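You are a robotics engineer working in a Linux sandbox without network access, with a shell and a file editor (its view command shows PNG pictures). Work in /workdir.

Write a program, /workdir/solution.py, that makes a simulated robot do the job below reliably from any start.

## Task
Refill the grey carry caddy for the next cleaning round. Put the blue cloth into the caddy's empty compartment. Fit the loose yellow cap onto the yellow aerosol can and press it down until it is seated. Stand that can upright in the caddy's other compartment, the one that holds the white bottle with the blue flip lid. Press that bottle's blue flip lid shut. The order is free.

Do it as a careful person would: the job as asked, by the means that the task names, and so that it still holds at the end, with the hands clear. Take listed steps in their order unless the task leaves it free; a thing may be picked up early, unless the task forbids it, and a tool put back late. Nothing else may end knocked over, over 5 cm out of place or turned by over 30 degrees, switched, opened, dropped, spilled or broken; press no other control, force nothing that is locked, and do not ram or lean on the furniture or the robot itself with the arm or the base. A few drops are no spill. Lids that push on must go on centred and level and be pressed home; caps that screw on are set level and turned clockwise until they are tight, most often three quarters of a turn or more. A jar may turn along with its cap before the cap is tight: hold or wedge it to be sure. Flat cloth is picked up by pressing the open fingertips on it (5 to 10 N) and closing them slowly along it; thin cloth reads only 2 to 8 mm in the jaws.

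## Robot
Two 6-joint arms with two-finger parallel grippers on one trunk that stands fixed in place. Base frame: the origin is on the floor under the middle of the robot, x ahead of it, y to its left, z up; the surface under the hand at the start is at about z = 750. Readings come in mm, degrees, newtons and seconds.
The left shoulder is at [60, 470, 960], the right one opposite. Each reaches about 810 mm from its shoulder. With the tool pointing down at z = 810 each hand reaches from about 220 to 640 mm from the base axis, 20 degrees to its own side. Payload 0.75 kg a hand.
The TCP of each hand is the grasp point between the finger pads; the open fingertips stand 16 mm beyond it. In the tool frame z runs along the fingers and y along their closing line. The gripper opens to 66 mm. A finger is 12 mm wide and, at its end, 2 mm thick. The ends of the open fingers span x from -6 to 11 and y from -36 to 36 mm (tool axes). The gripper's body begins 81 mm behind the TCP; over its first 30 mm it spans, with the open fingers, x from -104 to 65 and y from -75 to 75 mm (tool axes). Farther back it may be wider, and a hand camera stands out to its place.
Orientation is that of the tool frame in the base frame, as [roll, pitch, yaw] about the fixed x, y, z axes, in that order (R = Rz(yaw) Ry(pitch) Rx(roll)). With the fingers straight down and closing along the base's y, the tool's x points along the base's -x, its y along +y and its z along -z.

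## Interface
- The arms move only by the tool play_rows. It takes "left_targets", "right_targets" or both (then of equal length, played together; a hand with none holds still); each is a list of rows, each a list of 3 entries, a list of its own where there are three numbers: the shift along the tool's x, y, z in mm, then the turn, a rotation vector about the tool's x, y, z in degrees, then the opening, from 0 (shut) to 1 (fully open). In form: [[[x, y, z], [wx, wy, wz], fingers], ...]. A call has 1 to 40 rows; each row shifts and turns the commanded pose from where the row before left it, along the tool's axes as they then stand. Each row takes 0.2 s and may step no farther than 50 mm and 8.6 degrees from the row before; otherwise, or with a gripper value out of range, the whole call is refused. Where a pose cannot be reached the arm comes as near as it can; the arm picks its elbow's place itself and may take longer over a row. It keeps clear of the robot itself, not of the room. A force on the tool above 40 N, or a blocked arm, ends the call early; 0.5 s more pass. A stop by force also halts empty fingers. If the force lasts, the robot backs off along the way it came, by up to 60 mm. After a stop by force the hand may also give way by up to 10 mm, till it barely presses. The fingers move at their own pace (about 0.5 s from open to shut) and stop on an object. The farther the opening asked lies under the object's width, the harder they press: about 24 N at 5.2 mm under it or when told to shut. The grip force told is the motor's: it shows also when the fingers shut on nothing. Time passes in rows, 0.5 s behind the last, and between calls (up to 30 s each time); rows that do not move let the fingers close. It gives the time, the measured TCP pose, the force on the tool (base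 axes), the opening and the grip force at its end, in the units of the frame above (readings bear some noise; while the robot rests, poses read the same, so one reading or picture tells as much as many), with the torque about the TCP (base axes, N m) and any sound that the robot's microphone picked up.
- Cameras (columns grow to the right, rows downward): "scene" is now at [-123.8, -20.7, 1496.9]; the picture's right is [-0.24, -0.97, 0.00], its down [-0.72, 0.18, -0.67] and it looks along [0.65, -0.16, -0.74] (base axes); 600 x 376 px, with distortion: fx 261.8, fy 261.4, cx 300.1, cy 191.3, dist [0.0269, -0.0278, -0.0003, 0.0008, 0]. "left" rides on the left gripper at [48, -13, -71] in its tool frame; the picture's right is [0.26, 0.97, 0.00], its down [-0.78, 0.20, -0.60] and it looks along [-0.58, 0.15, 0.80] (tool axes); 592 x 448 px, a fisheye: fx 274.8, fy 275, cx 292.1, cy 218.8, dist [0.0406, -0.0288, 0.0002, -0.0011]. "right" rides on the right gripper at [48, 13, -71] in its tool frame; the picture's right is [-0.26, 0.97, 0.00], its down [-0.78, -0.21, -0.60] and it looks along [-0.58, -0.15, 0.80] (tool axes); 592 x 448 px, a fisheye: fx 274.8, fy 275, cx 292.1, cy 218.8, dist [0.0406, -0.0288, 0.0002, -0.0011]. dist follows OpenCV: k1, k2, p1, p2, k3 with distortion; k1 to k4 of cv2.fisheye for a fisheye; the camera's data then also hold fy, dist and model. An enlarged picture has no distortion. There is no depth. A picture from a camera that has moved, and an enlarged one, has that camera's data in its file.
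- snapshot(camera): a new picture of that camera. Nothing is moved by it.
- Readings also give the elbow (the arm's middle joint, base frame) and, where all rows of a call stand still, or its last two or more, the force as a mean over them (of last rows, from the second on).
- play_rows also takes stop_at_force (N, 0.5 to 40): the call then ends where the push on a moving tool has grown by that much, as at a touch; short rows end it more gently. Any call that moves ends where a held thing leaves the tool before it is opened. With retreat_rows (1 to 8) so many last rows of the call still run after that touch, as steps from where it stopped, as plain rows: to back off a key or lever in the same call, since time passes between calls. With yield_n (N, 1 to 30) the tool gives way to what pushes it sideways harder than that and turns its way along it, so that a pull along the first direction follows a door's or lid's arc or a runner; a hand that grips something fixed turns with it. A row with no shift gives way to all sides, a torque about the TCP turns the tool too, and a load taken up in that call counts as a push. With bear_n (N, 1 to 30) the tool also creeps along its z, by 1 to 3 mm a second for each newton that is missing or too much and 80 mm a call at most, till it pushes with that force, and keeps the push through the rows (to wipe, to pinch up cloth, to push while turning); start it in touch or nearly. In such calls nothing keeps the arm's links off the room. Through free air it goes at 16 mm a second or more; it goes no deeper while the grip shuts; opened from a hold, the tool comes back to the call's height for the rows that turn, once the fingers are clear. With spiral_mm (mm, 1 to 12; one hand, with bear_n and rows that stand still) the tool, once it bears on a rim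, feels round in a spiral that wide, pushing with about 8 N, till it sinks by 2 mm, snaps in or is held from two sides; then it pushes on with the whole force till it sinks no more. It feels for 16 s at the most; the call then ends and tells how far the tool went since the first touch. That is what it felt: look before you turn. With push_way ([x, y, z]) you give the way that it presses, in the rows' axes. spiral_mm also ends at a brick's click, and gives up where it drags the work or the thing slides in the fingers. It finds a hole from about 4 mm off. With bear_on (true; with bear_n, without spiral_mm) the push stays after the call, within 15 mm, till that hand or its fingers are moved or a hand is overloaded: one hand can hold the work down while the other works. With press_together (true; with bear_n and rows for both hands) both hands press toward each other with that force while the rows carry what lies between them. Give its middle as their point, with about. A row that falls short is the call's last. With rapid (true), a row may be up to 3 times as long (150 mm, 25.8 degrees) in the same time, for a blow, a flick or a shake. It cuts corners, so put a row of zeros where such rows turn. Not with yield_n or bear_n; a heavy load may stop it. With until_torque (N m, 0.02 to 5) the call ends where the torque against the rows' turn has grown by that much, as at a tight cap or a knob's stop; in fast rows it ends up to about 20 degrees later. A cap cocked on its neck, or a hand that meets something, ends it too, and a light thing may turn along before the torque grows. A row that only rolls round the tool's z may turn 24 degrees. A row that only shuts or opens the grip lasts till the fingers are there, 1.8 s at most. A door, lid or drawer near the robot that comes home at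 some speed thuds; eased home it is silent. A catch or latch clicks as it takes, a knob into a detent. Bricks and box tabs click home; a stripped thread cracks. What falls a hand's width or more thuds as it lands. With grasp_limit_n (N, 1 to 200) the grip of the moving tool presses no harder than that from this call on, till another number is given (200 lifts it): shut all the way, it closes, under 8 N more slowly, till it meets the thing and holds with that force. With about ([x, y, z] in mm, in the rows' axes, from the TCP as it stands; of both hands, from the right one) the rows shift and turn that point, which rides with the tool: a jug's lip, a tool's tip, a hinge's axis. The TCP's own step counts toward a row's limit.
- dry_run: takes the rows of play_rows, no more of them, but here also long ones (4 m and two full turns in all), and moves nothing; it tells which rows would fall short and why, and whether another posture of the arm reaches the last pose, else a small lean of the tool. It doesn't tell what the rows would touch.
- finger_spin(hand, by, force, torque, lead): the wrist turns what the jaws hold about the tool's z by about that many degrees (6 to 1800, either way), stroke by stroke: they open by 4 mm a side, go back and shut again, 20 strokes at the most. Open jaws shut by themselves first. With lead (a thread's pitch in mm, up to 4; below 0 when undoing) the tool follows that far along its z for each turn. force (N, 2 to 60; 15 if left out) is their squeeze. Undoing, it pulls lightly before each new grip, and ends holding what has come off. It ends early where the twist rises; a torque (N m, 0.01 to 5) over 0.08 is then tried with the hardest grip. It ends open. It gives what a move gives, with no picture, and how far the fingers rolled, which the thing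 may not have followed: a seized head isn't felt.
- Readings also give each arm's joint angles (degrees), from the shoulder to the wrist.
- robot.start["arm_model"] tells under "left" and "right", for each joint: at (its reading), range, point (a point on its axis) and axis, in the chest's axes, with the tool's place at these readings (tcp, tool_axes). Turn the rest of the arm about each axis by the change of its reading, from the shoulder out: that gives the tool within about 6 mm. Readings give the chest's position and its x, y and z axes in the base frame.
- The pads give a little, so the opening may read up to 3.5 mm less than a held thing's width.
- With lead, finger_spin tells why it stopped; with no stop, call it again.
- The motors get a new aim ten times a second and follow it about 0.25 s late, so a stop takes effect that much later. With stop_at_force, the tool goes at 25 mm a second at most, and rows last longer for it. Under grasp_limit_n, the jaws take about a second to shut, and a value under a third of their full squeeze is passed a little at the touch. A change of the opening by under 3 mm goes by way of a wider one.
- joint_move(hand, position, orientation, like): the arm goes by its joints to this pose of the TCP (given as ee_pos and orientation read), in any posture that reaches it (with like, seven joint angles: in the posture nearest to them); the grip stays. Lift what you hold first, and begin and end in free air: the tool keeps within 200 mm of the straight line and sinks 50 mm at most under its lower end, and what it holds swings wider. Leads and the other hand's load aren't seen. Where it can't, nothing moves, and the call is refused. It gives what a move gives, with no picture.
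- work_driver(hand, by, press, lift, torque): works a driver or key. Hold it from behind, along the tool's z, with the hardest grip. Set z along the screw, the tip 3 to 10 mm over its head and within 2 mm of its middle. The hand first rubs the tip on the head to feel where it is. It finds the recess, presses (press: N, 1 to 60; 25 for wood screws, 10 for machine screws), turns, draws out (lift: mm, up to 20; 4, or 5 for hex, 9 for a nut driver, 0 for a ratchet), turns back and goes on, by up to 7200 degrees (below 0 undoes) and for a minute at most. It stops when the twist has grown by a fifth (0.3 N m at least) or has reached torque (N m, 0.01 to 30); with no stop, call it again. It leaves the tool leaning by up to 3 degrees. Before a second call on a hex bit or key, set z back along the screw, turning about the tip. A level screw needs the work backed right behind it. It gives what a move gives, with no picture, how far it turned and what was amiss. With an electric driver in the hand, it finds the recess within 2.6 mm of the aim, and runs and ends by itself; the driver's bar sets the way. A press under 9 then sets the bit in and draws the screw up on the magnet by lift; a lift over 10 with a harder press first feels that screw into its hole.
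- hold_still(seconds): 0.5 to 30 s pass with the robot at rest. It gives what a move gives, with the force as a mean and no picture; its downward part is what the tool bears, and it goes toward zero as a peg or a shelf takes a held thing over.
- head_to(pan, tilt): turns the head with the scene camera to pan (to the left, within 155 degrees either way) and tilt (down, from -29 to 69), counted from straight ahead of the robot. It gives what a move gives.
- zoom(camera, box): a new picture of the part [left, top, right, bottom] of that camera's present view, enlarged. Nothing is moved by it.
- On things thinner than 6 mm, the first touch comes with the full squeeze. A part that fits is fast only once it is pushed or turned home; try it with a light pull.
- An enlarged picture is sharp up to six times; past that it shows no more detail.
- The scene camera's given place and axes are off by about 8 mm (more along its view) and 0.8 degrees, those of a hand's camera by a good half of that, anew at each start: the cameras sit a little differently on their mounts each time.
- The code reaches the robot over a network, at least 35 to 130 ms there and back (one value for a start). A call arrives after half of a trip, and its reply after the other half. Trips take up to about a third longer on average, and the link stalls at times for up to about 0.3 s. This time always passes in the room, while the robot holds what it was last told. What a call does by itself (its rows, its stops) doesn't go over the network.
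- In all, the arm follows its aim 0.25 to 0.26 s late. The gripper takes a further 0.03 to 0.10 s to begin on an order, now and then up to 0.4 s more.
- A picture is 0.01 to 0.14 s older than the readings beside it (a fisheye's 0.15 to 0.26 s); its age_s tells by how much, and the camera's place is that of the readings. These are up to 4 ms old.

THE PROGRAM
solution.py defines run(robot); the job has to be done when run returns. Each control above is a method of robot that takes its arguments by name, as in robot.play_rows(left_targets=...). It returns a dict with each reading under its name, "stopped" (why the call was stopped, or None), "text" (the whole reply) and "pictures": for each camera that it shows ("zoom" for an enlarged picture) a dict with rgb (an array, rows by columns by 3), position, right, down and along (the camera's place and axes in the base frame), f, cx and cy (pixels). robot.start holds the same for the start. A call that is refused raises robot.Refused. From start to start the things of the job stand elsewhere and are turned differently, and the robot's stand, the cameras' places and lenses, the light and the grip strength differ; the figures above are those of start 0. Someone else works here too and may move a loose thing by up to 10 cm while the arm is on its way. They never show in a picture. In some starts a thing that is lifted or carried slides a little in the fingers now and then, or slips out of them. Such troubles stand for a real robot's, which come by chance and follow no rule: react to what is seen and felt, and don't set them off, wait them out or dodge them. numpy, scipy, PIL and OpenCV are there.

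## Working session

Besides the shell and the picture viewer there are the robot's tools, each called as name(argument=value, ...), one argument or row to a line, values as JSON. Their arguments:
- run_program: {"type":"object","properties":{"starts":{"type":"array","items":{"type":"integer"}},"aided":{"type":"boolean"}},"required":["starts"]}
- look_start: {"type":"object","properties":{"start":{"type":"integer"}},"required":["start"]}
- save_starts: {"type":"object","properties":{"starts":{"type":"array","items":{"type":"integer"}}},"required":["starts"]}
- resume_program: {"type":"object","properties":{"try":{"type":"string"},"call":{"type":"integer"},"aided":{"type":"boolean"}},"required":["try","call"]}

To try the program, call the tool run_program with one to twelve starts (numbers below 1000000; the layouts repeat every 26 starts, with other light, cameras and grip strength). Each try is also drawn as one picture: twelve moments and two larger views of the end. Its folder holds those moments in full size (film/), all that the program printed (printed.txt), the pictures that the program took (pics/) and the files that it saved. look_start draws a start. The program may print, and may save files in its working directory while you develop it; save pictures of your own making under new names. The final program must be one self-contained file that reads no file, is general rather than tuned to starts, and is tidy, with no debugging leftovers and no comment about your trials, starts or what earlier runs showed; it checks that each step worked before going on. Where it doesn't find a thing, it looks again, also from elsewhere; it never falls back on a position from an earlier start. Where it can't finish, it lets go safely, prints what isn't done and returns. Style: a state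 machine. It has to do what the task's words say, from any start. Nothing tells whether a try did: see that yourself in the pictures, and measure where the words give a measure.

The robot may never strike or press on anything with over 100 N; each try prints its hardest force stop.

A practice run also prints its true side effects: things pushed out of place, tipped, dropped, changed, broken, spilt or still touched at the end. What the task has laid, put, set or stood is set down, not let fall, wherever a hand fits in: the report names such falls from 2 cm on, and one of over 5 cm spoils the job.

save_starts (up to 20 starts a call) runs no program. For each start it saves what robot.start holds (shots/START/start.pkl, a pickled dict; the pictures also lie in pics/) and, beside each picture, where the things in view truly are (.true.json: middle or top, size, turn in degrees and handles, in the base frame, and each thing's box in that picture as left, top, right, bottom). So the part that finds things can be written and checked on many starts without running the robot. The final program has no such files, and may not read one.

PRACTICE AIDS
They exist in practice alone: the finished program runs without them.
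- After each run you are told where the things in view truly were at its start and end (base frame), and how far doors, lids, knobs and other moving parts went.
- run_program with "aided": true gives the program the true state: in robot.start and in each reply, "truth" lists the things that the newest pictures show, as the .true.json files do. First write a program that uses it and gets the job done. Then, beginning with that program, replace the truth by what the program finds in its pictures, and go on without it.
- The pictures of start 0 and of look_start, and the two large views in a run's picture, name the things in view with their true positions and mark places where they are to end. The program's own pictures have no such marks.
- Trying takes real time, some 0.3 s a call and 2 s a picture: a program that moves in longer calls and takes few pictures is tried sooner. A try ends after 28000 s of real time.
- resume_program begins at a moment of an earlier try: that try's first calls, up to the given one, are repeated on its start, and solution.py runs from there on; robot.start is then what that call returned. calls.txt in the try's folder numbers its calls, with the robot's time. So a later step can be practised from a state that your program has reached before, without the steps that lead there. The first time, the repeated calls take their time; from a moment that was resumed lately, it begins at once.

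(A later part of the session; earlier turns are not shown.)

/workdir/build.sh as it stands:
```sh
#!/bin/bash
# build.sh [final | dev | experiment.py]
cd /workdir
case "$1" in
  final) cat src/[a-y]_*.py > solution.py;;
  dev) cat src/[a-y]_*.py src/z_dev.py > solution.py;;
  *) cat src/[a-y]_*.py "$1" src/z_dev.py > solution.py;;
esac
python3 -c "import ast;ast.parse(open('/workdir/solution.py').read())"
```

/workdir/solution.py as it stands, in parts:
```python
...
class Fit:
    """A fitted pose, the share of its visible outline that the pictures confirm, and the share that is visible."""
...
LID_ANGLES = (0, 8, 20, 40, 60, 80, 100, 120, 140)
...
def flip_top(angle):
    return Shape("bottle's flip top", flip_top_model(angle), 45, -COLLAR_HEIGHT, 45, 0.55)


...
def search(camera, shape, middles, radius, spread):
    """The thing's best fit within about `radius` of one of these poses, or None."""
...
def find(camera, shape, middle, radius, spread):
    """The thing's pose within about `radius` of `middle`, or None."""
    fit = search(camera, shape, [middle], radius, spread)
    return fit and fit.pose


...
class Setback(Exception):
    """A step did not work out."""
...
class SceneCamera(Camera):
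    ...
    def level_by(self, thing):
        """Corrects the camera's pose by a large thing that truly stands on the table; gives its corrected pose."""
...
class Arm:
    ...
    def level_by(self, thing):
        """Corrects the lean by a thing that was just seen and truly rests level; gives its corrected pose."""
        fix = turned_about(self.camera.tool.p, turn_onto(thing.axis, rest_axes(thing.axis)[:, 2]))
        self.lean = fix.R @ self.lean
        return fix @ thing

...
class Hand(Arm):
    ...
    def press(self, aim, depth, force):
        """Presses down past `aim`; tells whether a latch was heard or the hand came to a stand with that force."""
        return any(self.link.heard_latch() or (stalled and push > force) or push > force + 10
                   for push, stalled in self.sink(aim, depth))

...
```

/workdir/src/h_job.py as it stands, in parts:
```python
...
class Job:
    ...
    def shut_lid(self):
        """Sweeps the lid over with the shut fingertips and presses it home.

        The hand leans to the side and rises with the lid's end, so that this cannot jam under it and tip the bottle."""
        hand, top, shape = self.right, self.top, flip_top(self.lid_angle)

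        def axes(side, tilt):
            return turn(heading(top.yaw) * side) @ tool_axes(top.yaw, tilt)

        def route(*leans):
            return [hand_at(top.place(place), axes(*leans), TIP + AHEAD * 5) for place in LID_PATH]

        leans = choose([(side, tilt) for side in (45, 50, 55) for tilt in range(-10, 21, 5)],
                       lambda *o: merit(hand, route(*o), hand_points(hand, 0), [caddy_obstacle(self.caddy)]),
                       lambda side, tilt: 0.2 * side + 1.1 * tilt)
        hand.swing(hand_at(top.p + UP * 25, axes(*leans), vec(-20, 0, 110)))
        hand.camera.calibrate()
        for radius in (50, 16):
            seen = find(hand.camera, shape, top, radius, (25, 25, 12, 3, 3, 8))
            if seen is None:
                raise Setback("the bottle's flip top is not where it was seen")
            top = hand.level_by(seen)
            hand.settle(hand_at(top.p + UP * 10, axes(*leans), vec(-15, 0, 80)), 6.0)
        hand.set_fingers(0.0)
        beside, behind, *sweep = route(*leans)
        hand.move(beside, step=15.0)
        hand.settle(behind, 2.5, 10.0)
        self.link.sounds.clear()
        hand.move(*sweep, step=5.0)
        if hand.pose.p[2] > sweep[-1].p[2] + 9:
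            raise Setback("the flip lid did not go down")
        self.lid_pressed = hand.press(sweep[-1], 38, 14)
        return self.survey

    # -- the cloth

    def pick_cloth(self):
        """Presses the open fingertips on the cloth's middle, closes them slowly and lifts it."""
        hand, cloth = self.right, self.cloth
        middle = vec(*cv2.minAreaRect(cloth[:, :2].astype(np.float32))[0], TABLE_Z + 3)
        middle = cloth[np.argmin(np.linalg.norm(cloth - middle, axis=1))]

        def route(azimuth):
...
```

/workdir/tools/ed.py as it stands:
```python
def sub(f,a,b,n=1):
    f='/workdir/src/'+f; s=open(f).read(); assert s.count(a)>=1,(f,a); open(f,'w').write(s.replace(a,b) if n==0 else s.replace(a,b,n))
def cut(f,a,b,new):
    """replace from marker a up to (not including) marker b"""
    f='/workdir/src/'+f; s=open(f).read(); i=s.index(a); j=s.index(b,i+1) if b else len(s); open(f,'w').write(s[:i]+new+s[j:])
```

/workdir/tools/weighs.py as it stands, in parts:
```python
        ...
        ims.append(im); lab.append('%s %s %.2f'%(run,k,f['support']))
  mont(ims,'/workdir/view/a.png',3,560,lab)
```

```bash
cd /workdir && python3 - <<'E'
import sys; sys.path.insert(0,'tools')
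from ed import *
sub('h_job.py','''        hand, top, shape = self.right, self.top, flip_top(self.lid_angle)
''','''        hand, top = self.right, self.top
''')
sub('h_job.py','''            seen = find(hand.camera, shape, top, radius, (25, 25, 12, 3, 3, 8))
            if seen is None:
                raise Setback("the bottle's flip top is not where it was seen")
            top = hand.level_by(seen)
''','''            top = hand.level_by(self.sight_flip_top(top, radius))
''')
sub('h_job.py','''        self.lid_pressed = hand.press(sweep[-1], 38, 14)
        return self.survey
''','''        self.lid_pressed = hand.press(sweep[-1], 38, 14)
        return self.survey

    def sight_flip_top(self, top, radius):
        """The collar's pose as the hand's camera has it; from afar, the lid's angle is only roughly known."""
        fits = [search(self.right.camera, flip_top(angle), [top], radius, (25, 25, 12, 3, 3, 8))
                for angle in LID_ANGLES if abs(angle - self.lid_angle) <= 20]
        if not any(fits):
            raise Setback("the bottle's flip top is not where it was seen")
        return max(filter(None, fits), key=Fit.weight).pose
''')
E
./build.sh final && awk 'length>120' solution.py; diff bak/final_037.py solution.py; cp -r src bak/src_039; cp solution.py bak/final_039.py; md5sum solution.py
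```

```text
1517c1517
<         hand, top, shape = self.right, self.top, flip_top(self.lid_angle)
---
>         hand, top = self.right, self.top
1531,1534c1531
<             seen = find(hand.camera, shape, top, radius, (25, 25, 12, 3, 3, 8))
<             if seen is None:
<                 raise Setback("the bottle's flip top is not where it was seen")
<             top = hand.level_by(seen)
---
>             top = hand.level_by(self.sight_flip_top(top, radius))
1545a1543,1550
> 
>     def sight_flip_top(self, top, radius):
>         """The collar's pose as the hand's camera has it; from afar, the lid's angle is only roughly known."""
>         fits = [search(self.right.camera, flip_top(angle), [top], radius, (25, 25, 12, 3, 3, 8))
>                 for angle in LID_ANGLES if abs(angle - self.lid_angle) <= 20]
>         if not any(fits):
>             raise Setback("the bottle's flip top is not where it was seen")
>         return max(filter(None, fits), key=Fit.weight).pose
f8f3f870e0e1990822a72c32b565b320  solution.py
```

run_program(
  starts=[31337],
)

```text
start 31337: the program ran to its end; ended at 231 s after 177 calls; force stops 0; side effects: none; picture: runs/039_start31337/film.png
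truly, at the start (base frame, mm): cleaning cloth middle [320.0, -452.0, 753.0], its own corners [[183.0, -332.0, 753.0], [200.0, -588.0, 753.0], [457.0, -572.0, 754.0], [440.0, -315.0, 755.0]], 100% lying open; caddy top [331.0, -90.0, 755.0], turned -90.0 degrees; furniture polish can middle [282.0, 311.0, 847.0], turned 121.0 degrees; cream cleaner flip lid middle [482.0, -201.0, 977.0], turned to 120.0 degrees (shut 0.0, open 150.0); carry caddy middle [390.0, -90.0, 856.0], turned -90.0 degrees; cream cleaner middle [448.0, -200.0, 857.0], turned -90.0 degrees; lid middle [370.0, 270.0, 776.0], turned -90.0 degrees
truly, at the end (base frame, mm): cleaning cloth middle [328.0, -102.0, 784.0], its own corners [[295.0, -157.0, 757.0], [372.0, -158.0, 757.0], [382.0, -85.0, 758.0], [283.0, -70.0, 761.0]], 22% lying open; caddy top [332.0, -90.0, 755.0], turned -90.0 degrees; furniture polish can middle [466.0, 27.0, 852.0], turned 117.0 degrees; caddy top [449.0, -90.0, 755.0], turned -90.0 degrees; cream cleaner flip lid middle [448.0, -201.0, 965.0], turned to -0.0 degrees (shut 0.0, open 150.0)
truly, parts that move: cream cleaner flip lid turns from 0 (shut) to 150 (open) degrees: 120 at the start, -0 to 120 on the way, -0 at the end; spray bottle trigger turns from 0 (shut) to 20 (open) degrees: -0 at the start, -0 to -0 on the way, -0 at the end
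```

run_program(
  starts=[390,1174,5464,12486,41608,83210,156012,234014,364016,598018,728020,936022],
)

```text
start 390: the program ran to its end; ended at 237 s after 180 calls; force stops 0; side effects: none; picture: runs/040_start390/film.png
truly, at the start (base frame, mm): cleaning cloth middle [320.0, -452.0, 753.0], its own corners [[183.0, -332.0, 753.0], [200.0, -588.0, 753.0], [457.0, -572.0, 754.0], [440.0, -315.0, 755.0]], 100% lying open; caddy top [332.0, -90.0, 755.0], turned -90.0 degrees; furniture polish can middle [360.0, 166.0, 847.0], turned 116.0 degrees; cream cleaner flip lid middle [482.0, -201.0, 977.0], turned to 120.0 degrees (shut 0.0, open 150.0); cream cleaner middle [449.0, -201.0, 857.0], turned -90.0 degrees; carry caddy middle [390.0, -90.0, 856.0], turned -90.0 degrees; lid middle [370.0, 270.0, 776.0], turned -90.0 degrees
truly, at the end (base frame, mm): cleaning cloth middle [329.0, -114.0, 783.0], its own corners [[300.0, -167.0, 757.0], [331.0, -190.0, 757.0], [365.0, -77.0, 757.0], [311.0, -48.0, 761.0]], 22% lying open; caddy top [332.0, -90.0, 755.0], turned -90.0 degrees; furniture polish can middle [458.0, 25.0, 853.0], turned 95.0 degrees; cream cleaner flip lid middle [448.0, -201.0, 965.0], turned to -0.0 degrees (shut 0.0, open 150.0)
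truly, parts that move: cream cleaner flip lid turns from 0 (shut) to 150 (open) degrees: 120 at the start, -0 to 120 on the way, -0 at the end; spray bottle trigger turns from 0 (shut) to 20 (open) degrees: -0 at the start, -0 to -0 on the way, -0 at the end

start 1174: the program ran to its end; ended at 245 s after 186 calls; force stops 0; side effects: none; picture: runs/040_start1174/film.png
truly, at the start (base frame, mm): cleaning cloth middle [370.0, -502.0, 753.0], its own corners [[233.0, -382.0, 753.0], [250.0, -638.0, 753.0], [507.0, -622.0, 754.0], [490.0, -365.0, 755.0]], 100% lying open; caddy top [381.0, -140.0, 755.0], turned -90.0 degrees; furniture polish can middle [275.0, 162.0, 847.0], turned -24.0 degrees; cream cleaner flip lid middle [532.0, -251.0, 977.0], turned to 120.0 degrees (shut 0.0, open 150.0); cream cleaner middle [498.0, -250.0, 857.0], turned -90.0 degrees; carry caddy middle [440.0, -140.0, 856.0], turned -90.0 degrees
truly, at the end (base frame, mm): cleaning cloth middle [375.0, -158.0, 790.0], its own corners [[378.0, -220.0, 757.0], [418.0, -180.0, 757.0], [405.0, -199.0, 759.0], [332.0, -151.0, 759.0]], 18% lying open; caddy top [382.0, -140.0, 755.0], turned -90.0 degrees; furniture polish can middle [513.0, -19.0, 852.0], turned -29.0 degrees; cream cleaner flip lid middle [498.0, -251.0, 965.0], turned to -0.0 degrees (shut 0.0, open 150.0)
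truly, parts that move: cream cleaner flip lid turns from 0 (shut) to 150 (open) degrees: 120 at the start, -0 to 120 on the way, -0 at the end; spray bottle trigger turns from 0 (shut) to 20 (open) degrees: -0 at the start, -0 to -0 on the way, -0 at the end
Setback in pick_can: the capped can is now 40 mm from where it was seen.

start 5464: the program ran to its end; ended at 274 s after 220 calls; force stops 0; side effects: none; picture: runs/040_start5464/film.png
truly, at the start (base frame, mm): cleaning cloth middle [370.0, -502.0, 753.0], its own corners [[232.0, -382.0, 753.0], [249.0, -638.0, 753.0], [507.0, -622.0, 754.0], [490.0, -365.0, 755.0]], 100% lying open; caddy top [381.0, -140.0, 755.0], turned -90.0 degrees; furniture polish can middle [275.0, 162.0, 847.0], turned -24.0 degrees; cream cleaner flip lid middle [532.0, -251.0, 977.0], turned to 120.0 degrees (shut 0.0, open 150.0); carry caddy middle [440.0, -140.0, 856.0], turned -90.0 degrees; cream cleaner middle [498.0, -250.0, 857.0], turned -90.0 degrees
truly, at the end (base frame, mm): cleaning cloth middle [380.0, -149.0, 787.0], its own corners [[345.0, -208.0, 757.0], [415.0, -210.0, 758.0], [413.0, -131.0, 757.0], [333.0, -117.0, 759.0]], 20% lying open; caddy top [382.0, -140.0, 755.0], turned -90.0 degrees; furniture polish can middle [507.0, -20.0, 853.0], turned -32.0 degrees; cream cleaner flip lid middle [498.0, -251.0, 965.0], turned to -0.0 degrees (shut 0.0, open 150.0)
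truly, parts that move: cream cleaner flip lid turns from 0 (shut) to 150 (open) degrees: 120 at the start, -0 to 120 on the way, -0 at the end; spray bottle trigger turns from 0 (shut) to 20 (open) degrees: -0 at the start, -0 to -0 on the way, -0 at the end
Setback in pick_can: the capped can is now 36 mm from where it was seen.
Setback in pick_can: the capped can is not where it was seen.

start 12486: the program ran to its end; ended at 223 s after 172 calls; force stops 0; side effects: none; picture: runs/040_start12486/film.png
truly, at the start (base frame, mm): cleaning cloth middle [370.0, -502.0, 753.0], its own corners [[232.0, -382.0, 753.0], [249.0, -638.0, 753.0], [507.0, -622.0, 754.0], [490.0, -365.0, 755.0]], 100% lying open; caddy top [381.0, -140.0, 755.0], turned -90.0 degrees; furniture polish can middle [300.0, 248.0, 847.0], turned 119.0 degrees; cream cleaner flip lid middle [532.0, -251.0, 977.0], turned to 120.0 degrees (shut 0.0, open 150.0); cream cleaner middle [498.0, -250.0, 857.0], turned -90.0 degrees; carry caddy middle [440.0, -140.0, 856.0], turned -90.0 degrees
truly, at the end (base frame, mm): cleaning cloth middle [379.0, -159.0, 789.0], its own corners [[371.0, -225.0, 757.0], [405.0, -174.0, 757.0], [423.0, -158.0, 760.0], [364.0, -90.0, 762.0]], 20% lying open; furniture polish can middle [509.0, -22.0, 852.0], turned 138.0 degrees; cream cleaner flip lid middle [498.0, -251.0, 965.0], turned to -0.0 degrees (shut 0.0, open 150.0)
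truly, parts that move: cream cleaner flip lid turns from 0 (shut) to 150 (open) degrees: 120 at the start, -0 to 120 on the way, -0 at the end; spray bottle trigger turns from 0 (shut) to 20 (open) degrees: -0 at the start, -0 to -0 on the way, -0 at the end

start 41608: the program ran to its end; ended at 223 s after 172 calls; force stops 0; side effects: none; picture: runs/040_start41608/film.png
truly, at the start (base frame, mm): cleaning cloth middle [370.0, -452.0, 753.0], its own corners [[232.0, -332.0, 753.0], [249.0, -588.0, 753.0], [507.0, -572.0, 754.0], [490.0, -315.0, 755.0]], 100% lying open; caddy top [381.0, -90.0, 755.0], turned -90.0 degrees; furniture polish can middle [260.0, 201.0, 847.0], turned -56.0 degrees; cream cleaner flip lid middle [532.0, -201.0, 977.0], turned to 120.0 degrees (shut 0.0, open 150.0); cream cleaner middle [498.0, -200.0, 857.0], turned -90.0 degrees; carry caddy middle [440.0, -90.0, 856.0], turned -90.0 degrees; lid middle [420.0, 270.0, 776.0], turned -90.0 degrees
truly, at the end (base frame, mm): cleaning cloth middle [379.0, -133.0, 787.0], its own corners [[350.0, -183.0, 757.0], [429.0, -143.0, 757.0], [425.0, -138.0, 757.0], [384.0, -71.0, 762.0]], 20% lying open; caddy top [382.0, -90.0, 755.0], turned -90.0 degrees; furniture polish can middle [506.0, 26.0, 853.0], turned -38.0 degrees; cream cleaner flip lid middle [498.0, -201.0, 965.0], turned to -0.0 degrees (shut 0.0, open 150.0)
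truly, parts that move: cream cleaner flip lid turns from 0 (shut) to 150 (open) degrees: 120 at the start, -0 to 120 on the way, -0 at the end; spray bottle trigger turns from 0 (shut) to 20 (open) degrees: -0 at the start, -0 to -0 on the way, -0 at the end

start 83210: the program ran to its end; ended at 260 s after 215 calls; force stops 0; side effects: none; picture: runs/040_start83210/film.png
truly, at the start (base frame, mm): cleaning cloth middle [370.0, -502.0, 753.0], its own corners [[233.0, -382.0, 753.0], [250.0, -638.0, 753.0], [507.0, -622.0, 754.0], [490.0, -365.0, 755.0]], 100% lying open; caddy top [381.0, -140.0, 755.0], turned -90.0 degrees; furniture polish can middle [338.0, 115.0, 847.0], turned 180.0 degrees; cream cleaner flip lid middle [532.0, -251.0, 977.0], turned to 120.0 degrees (shut 0.0, open 150.0); cream cleaner middle [498.0, -250.0, 857.0], turned -90.0 degrees; carry caddy middle [440.0, -140.0, 856.0], turned -90.0 degrees
truly, at the end (base frame, mm): cleaning cloth middle [375.0, -150.0, 788.0], its own corners [[384.0, -155.0, 757.0], [394.0, -187.0, 757.0], [430.0, -144.0, 759.0], [331.0, -141.0, 760.0]], 20% lying open; caddy top [382.0, -140.0, 755.0], turned -90.0 degrees; furniture polish can middle [507.0, -23.0, 853.0], turned -166.0 degrees; cream cleaner flip lid middle [498.0, -251.0, 965.0], turned to -0.0 degrees (shut 0.0, open 150.0)
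truly, parts that move: cream cleaner flip lid turns from 0 (shut) to 150 (open) degrees: 120 at the start, -0 to 120 on the way, -0 at the end; spray bottle trigger turns from 0 (shut) to 20 (open) degrees: -0 at the start, -0 to -0 on the way, -0 at the end
Setback in pick_cap: the cap is now 23 mm from where it was seen.
Setback in pick_can: the capped can is now 37 mm from where it was seen.

start 156012: the program ran to its end; ended at 242 s after 178 calls; force stops 0; side effects: none; picture: runs/040_start156012/film.png
truly, at the start (base frame, mm): cleaning cloth middle [320.0, -502.0, 753.0], its own corners [[183.0, -382.0, 753.0], [200.0, -638.0, 753.0], [457.0, -622.0, 754.0], [440.0, -365.0, 755.0]], 100% lying open; caddy top [331.0, -140.0, 755.0], turned -90.0 degrees; furniture polish can middle [281.0, 232.0, 847.0], turned -38.0 degrees; cream cleaner flip lid middle [482.0, -251.0, 977.0], turned to 120.0 degrees (shut 0.0, open 150.0); cream cleaner middle [448.0, -250.0, 857.0], turned -90.0 degrees; carry caddy middle [390.0, -140.0, 856.0], turned -90.0 degrees; lid middle [370.0, 220.0, 776.0], turned -90.0 degrees; spare bin bag middle [508.0, 75.0, 761.0]
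truly, at the end (base frame, mm): cleaning cloth middle [324.0, -136.0, 787.0], its own corners [[299.0, -181.0, 757.0], [373.0, -193.0, 757.0], [355.0, -115.0, 758.0], [281.0, -104.0, 758.0]], 26% lying open; caddy top [332.0, -140.0, 755.0], turned -90.0 degrees; furniture polish can middle [460.0, -25.0, 852.0], turned -30.0 degrees; cream cleaner flip lid middle [448.0, -251.0, 965.0], turned to -0.0 degrees (shut 0.0, open 150.0); cream cleaner middle [449.0, -250.0, 857.0], turned -90.0 degrees
truly, parts that move: cream cleaner flip lid turns from 0 (shut) to 150 (open) degrees: 120 at the start, -0 to 120 on the way, -0 at the end; spray bottle trigger turns from 0 (shut) to 20 (open) degrees: -0 at the start, -0 to -0 on the way, -0 at the end

start 234014: the program ran to its end; ended at 225 s after 170 calls; force stops 0; side effects: none; picture: runs/040_start234014/film.png
truly, at the start (base frame, mm): cleaning cloth middle [320.0, -402.0, 753.0], its own corners [[183.0, -282.0, 753.0], [200.0, -538.0, 753.0], [457.0, -522.0, 754.0], [440.0, -265.0, 755.0]], 100% lying open; caddy top [331.0, -40.0, 755.0], turned -90.0 degrees; furniture polish can middle [260.0, 230.0, 847.0], turned -84.0 degrees; cream cleaner flip lid middle [482.0, -151.0, 977.0], turned to 120.0 degrees (shut 0.0, open 150.0); cream cleaner middle [448.0, -150.0, 857.0], turned -90.0 degrees; carry caddy middle [390.0, -40.0, 856.0], turned -90.0 degrees; lid middle [370.0, 320.0, 776.0], turned -90.0 degrees
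truly, at the end (base frame, mm): cleaning cloth middle [323.0, -67.0, 781.0], its own corners [[293.0, -127.0, 757.0], [336.0, -141.0, 758.0], [381.0, -43.0, 765.0], [324.0, -16.0, 758.0]], 21% lying open; caddy top [332.0, -40.0, 754.0], turned -90.0 degrees; furniture polish can middle [465.0, 77.0, 852.0], turned -100.0 degrees; cream cleaner flip lid middle [448.0, -151.0, 964.0], turned to -0.0 degrees (shut 0.0, open 150.0)
truly, parts that move: cream cleaner flip lid turns from 0 (shut) to 150 (open) degrees: 120 at the start, -0 to 120 on the way, -0 at the end; spray bottle trigger turns from 0 (shut) to 20 (open) degrees: -0 at the start, -0 to -0 on the way, -0 at the end

start 364016: the program ran to its end; ended at 242 s after 190 calls; force stops 0; side effects: none; picture: runs/040_start364016/film.png
truly, at the start (base frame, mm): cleaning cloth middle [320.0, -452.0, 753.0], its own corners [[183.0, -332.0, 753.0], [200.0, -588.0, 753.0], [457.0, -572.0, 754.0], [440.0, -315.0, 755.0]], 100% lying open; caddy top [331.0, -90.0, 755.0], turned -90.0 degrees; furniture polish can middle [243.0, 262.0, 847.0], turned 156.0 degrees; cream cleaner flip lid middle [482.0, -201.0, 977.0], turned to 120.0 degrees (shut 0.0, open 150.0); cream cleaner middle [448.0, -200.0, 857.0], turned -90.0 degrees; carry caddy middle [390.0, -90.0, 856.0], turned -90.0 degrees; lid middle [370.0, 270.0, 776.0], turned -90.0 degrees; spare bin bag middle [508.0, 125.0, 761.0]
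truly, at the end (base frame, mm): cleaning cloth middle [319.0, -102.0, 787.0], its own corners [[304.0, -187.0, 757.0], [359.0, -118.0, 757.0], [344.0, -132.0, 757.0], [273.0, -26.0, 845.0]], 20% lying open; caddy top [332.0, -90.0, 755.0], turned -90.0 degrees; furniture polish can middle [456.0, 26.0, 853.0], turned 167.0 degrees; cream cleaner flip lid middle [448.0, -201.0, 965.0], turned to -0.0 degrees (shut 0.0, open 150.0)
truly, parts that move: cream cleaner flip lid turns from 0 (shut) to 150 (open) degrees: 120 at the start, -0 to 120 on the way, -0 at the end; spray bottle trigger turns from 0 (shut) to 20 (open) degrees: -0 at the start, -0 to -0 on the way, -0 at the end

start 598018: the program ran to its end; ended at 218 s after 179 calls; force stops 0; side effects: none; picture: runs/040_start598018/film.png
truly, at the start (base frame, mm): cleaning cloth middle [320.0, -402.0, 753.0], its own corners [[182.0, -282.0, 753.0], [199.0, -538.0, 753.0], [457.0, -522.0, 754.0], [440.0, -265.0, 755.0]], 100% lying open; caddy top [331.0, -40.0, 755.0], turned -90.0 degrees; furniture polish can middle [334.0, 236.0, 847.0], turned 19.0 degrees; cream cleaner flip lid middle [482.0, -151.0, 977.0], turned to 120.0 degrees (shut 0.0, open 150.0); cream cleaner middle [448.0, -150.0, 857.0], turned -90.0 degrees; carry caddy middle [390.0, -40.0, 856.0], turned -90.0 degrees; lid middle [370.0, 320.0, 776.0], turned -90.0 degrees
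truly, at the end (base frame, mm): cleaning cloth middle [327.0, -76.0, 788.0], its own corners [[318.0, -127.0, 757.0], [372.0, -143.0, 757.0], [381.0, -54.0, 758.0], [281.0, -62.0, 758.0]], 22% lying open; caddy top [332.0, -40.0, 755.0], turned -90.0 degrees; furniture polish can middle [458.0, 76.0, 852.0], turned -5.0 degrees; cream cleaner flip lid middle [448.0, -151.0, 965.0], turned to -0.0 degrees (shut 0.0, open 150.0)
truly, parts that move: cream cleaner flip lid turns from 0 (shut) to 150 (open) degrees: 120 at the start, -0 to 120 on the way, -0 at the end; spray bottle trigger turns from 0 (shut) to 20 (open) degrees: -0 at the start, -0 to -0 on the way, -0 at the end

start 728020: the program ran to its end; ended at 218 s after 176 calls; force stops 0; side effects: none; picture: runs/040_start728020/film.png
truly, at the start (base frame, mm): cleaning cloth middle [370.0, -452.0, 753.0], its own corners [[232.0, -332.0, 753.0], [249.0, -588.0, 753.0], [507.0, -572.0, 754.0], [490.0, -315.0, 755.0]], 100% lying open; caddy top [381.0, -90.0, 755.0], turned -90.0 degrees; furniture polish can middle [245.0, 117.0, 847.0], turned 94.0 degrees; cream cleaner flip lid middle [532.0, -201.0, 977.0], turned to 120.0 degrees (shut 0.0, open 150.0); cream cleaner middle [498.0, -200.0, 857.0], turned -90.0 degrees; carry caddy middle [440.0, -90.0, 856.0], turned -90.0 degrees
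truly, at the end (base frame, mm): cleaning cloth middle [371.0, -137.0, 791.0], its own corners [[345.0, -225.0, 757.0], [423.0, -176.0, 757.0], [420.0, -120.0, 761.0], [352.0, -110.0, 757.0]], 21% lying open; furniture polish can middle [499.0, 29.0, 852.0], turned 107.0 degrees; cream cleaner flip lid middle [498.0, -201.0, 965.0], turned to -0.0 degrees (shut 0.0, open 150.0)
truly, parts that move: cream cleaner flip lid turns from 0 (shut) to 150 (open) degrees: 120 at the start, -0 to 120 on the way, -0 at the end; spray bottle trigger turns from 0 (shut) to 20 (open) degrees: -0 at the start, -0 to -0 on the way, -0 at the end

start 936022: the program ran to its end; ended at 235 s after 180 calls; force stops 0; side effects: none; picture: runs/040_start936022/film.png
truly, at the start (base frame, mm): cleaning cloth middle [320.0, -402.0, 753.0], its own corners [[183.0, -282.0, 753.0], [200.0, -538.0, 753.0], [457.0, -522.0, 754.0], [440.0, -265.0, 755.0]], 100% lying open; caddy top [332.0, -40.0, 755.0], turned -90.0 degrees; furniture polish can middle [384.0, 242.0, 847.0], turned -12.0 degrees; cream cleaner flip lid middle [482.0, -151.0, 977.0], turned to 120.0 degrees (shut 0.0, open 150.0); cream cleaner middle [449.0, -151.0, 857.0], turned -90.0 degrees; carry caddy middle [390.0, -40.0, 856.0], turned -90.0 degrees; lid middle [370.0, 320.0, 776.0], turned -90.0 degrees
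truly, at the end (base frame, mm): cleaning cloth middle [332.0, -82.0, 785.0], its own corners [[301.0, -128.0, 757.0], [370.0, -157.0, 758.0], [353.0, 20.0, 758.0], [319.0, -28.0, 758.0]], 23% lying open; furniture polish can middle [465.0, 77.0, 852.0], turned -53.0 degrees; cream cleaner flip lid middle [448.0, -151.0, 965.0], turned to -0.0 degrees (shut 0.0, open 150.0)
truly, parts that move: cream cleaner flip lid turns from 0 (shut) to 150 (open) degrees: 120 at the start, -0 to 120 on the way, -0 at the end; spray bottle trigger turns from 0 (shut) to 20 (open) degrees: -0 at the start, -0 to -0 on the way, -0 at the end
```

```bash
cd /workdir && md5sum solution.py runs/040_start390/solution.py && python3 - <<'E'
import glob,cv2,numpy as np,os
tiles=[]
for d in sorted(glob.glob('runs/040_*'))+['runs/039_start31337']:
    f=cv2.imread(d+'/film.png')[600:,:640]
    a=cv2.resize(f[90:270,220:490],(240,160),interpolation=cv2.INTER_AREA)
    z=cv2.imread(sorted(glob.glob(d+'/pics/*_zoom.png'))[-1]); h,w=z.shape[:2]
    s=min(h,w); z=cv2.resize(z[(h-s)//2:(h+s)//2,(w-s)//2:(w+s)//2],(160,160),interpolation=cv2.INTER_AREA)
    t=np.hstack([a,z]); cv2.putText(t,d.split('start')[1],(4,16),0,.5,(0,0,255),2); tiles.append(t)
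tiles+= [tiles[0]*0]*3
rows=[np.hstack(tiles[i:i+4]) for i in range(0,16,4)]
for s in ('1174','5464','83210'):
    T=[]
    for f in sorted(glob.glob('runs/040_start%s/film/*.png'%s))[4:]:
        im=cv2.imread(f); k=im.shape[1]/600
        t=cv2.resize(im[int(150*k):int(270*k),int(170*k):int(370*k)],(200,120)); cv2.putText(t,s+' '+os.path.basename(f)[3:-4],(2,12),0,.42,(0,0,255),1); T.append(t)
    rows.append(np.hstack(T))
cv2.imwrite('view/a.png',np.vstack(rows))
E
```

```text
f8f3f870e0e1990822a72c32b565b320  solution.py
f8f3f870e0e1990822a72c32b565b320  runs/040_start390/solution.py
```

View /workdir/view/a.png

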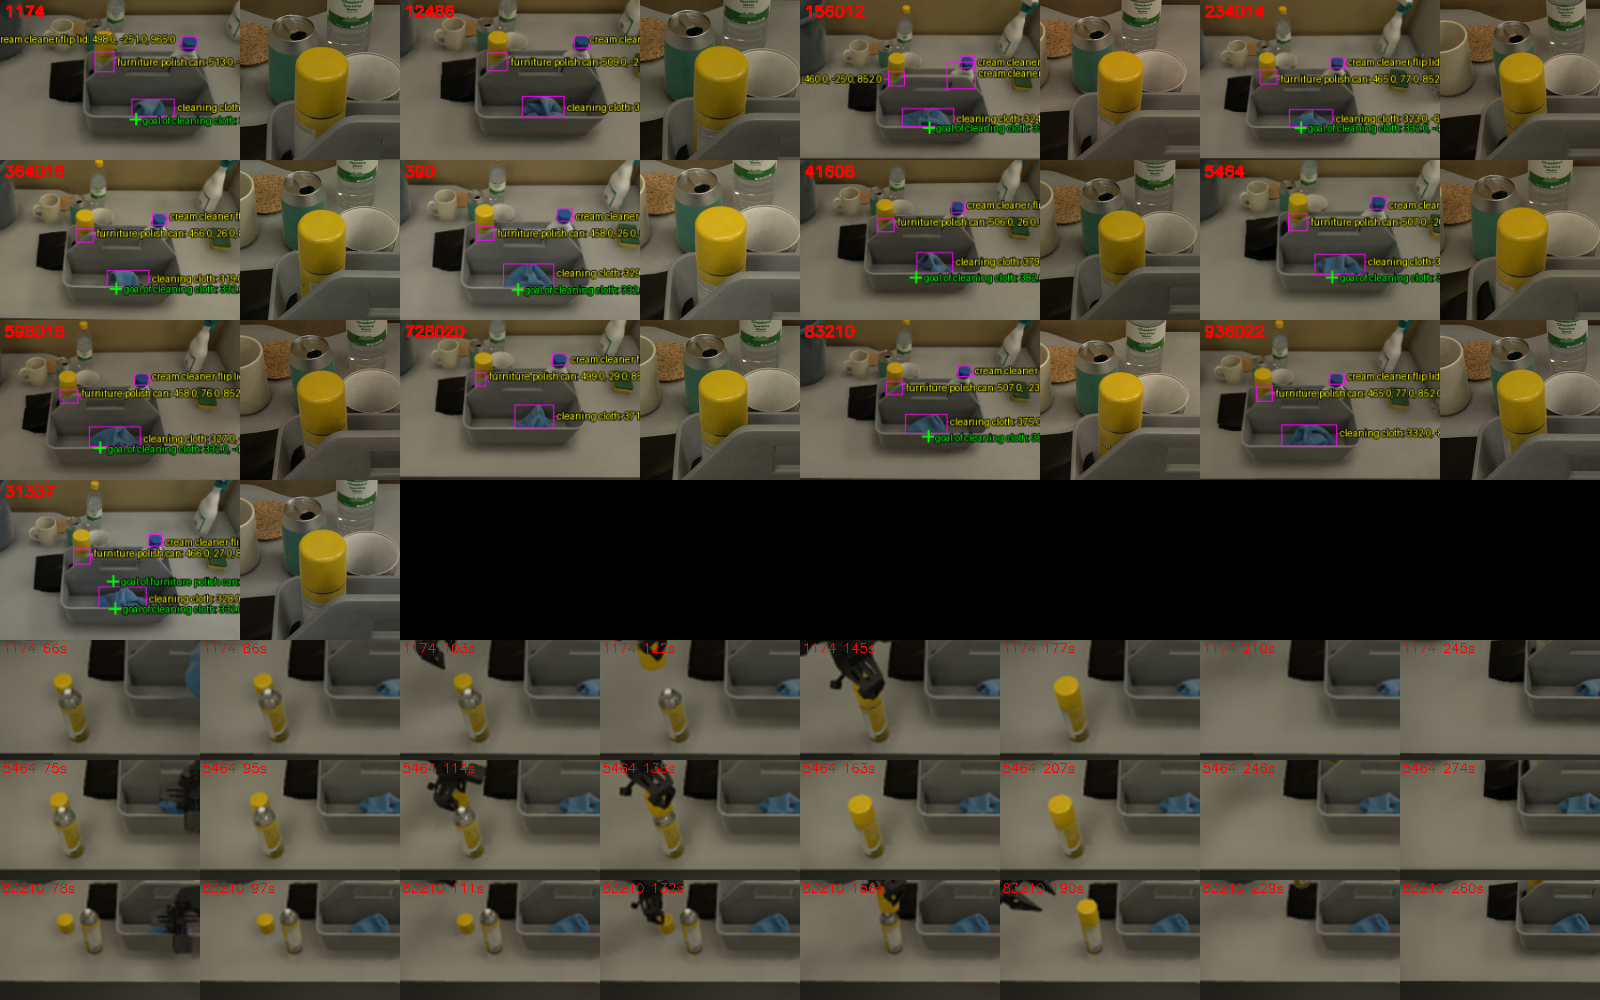

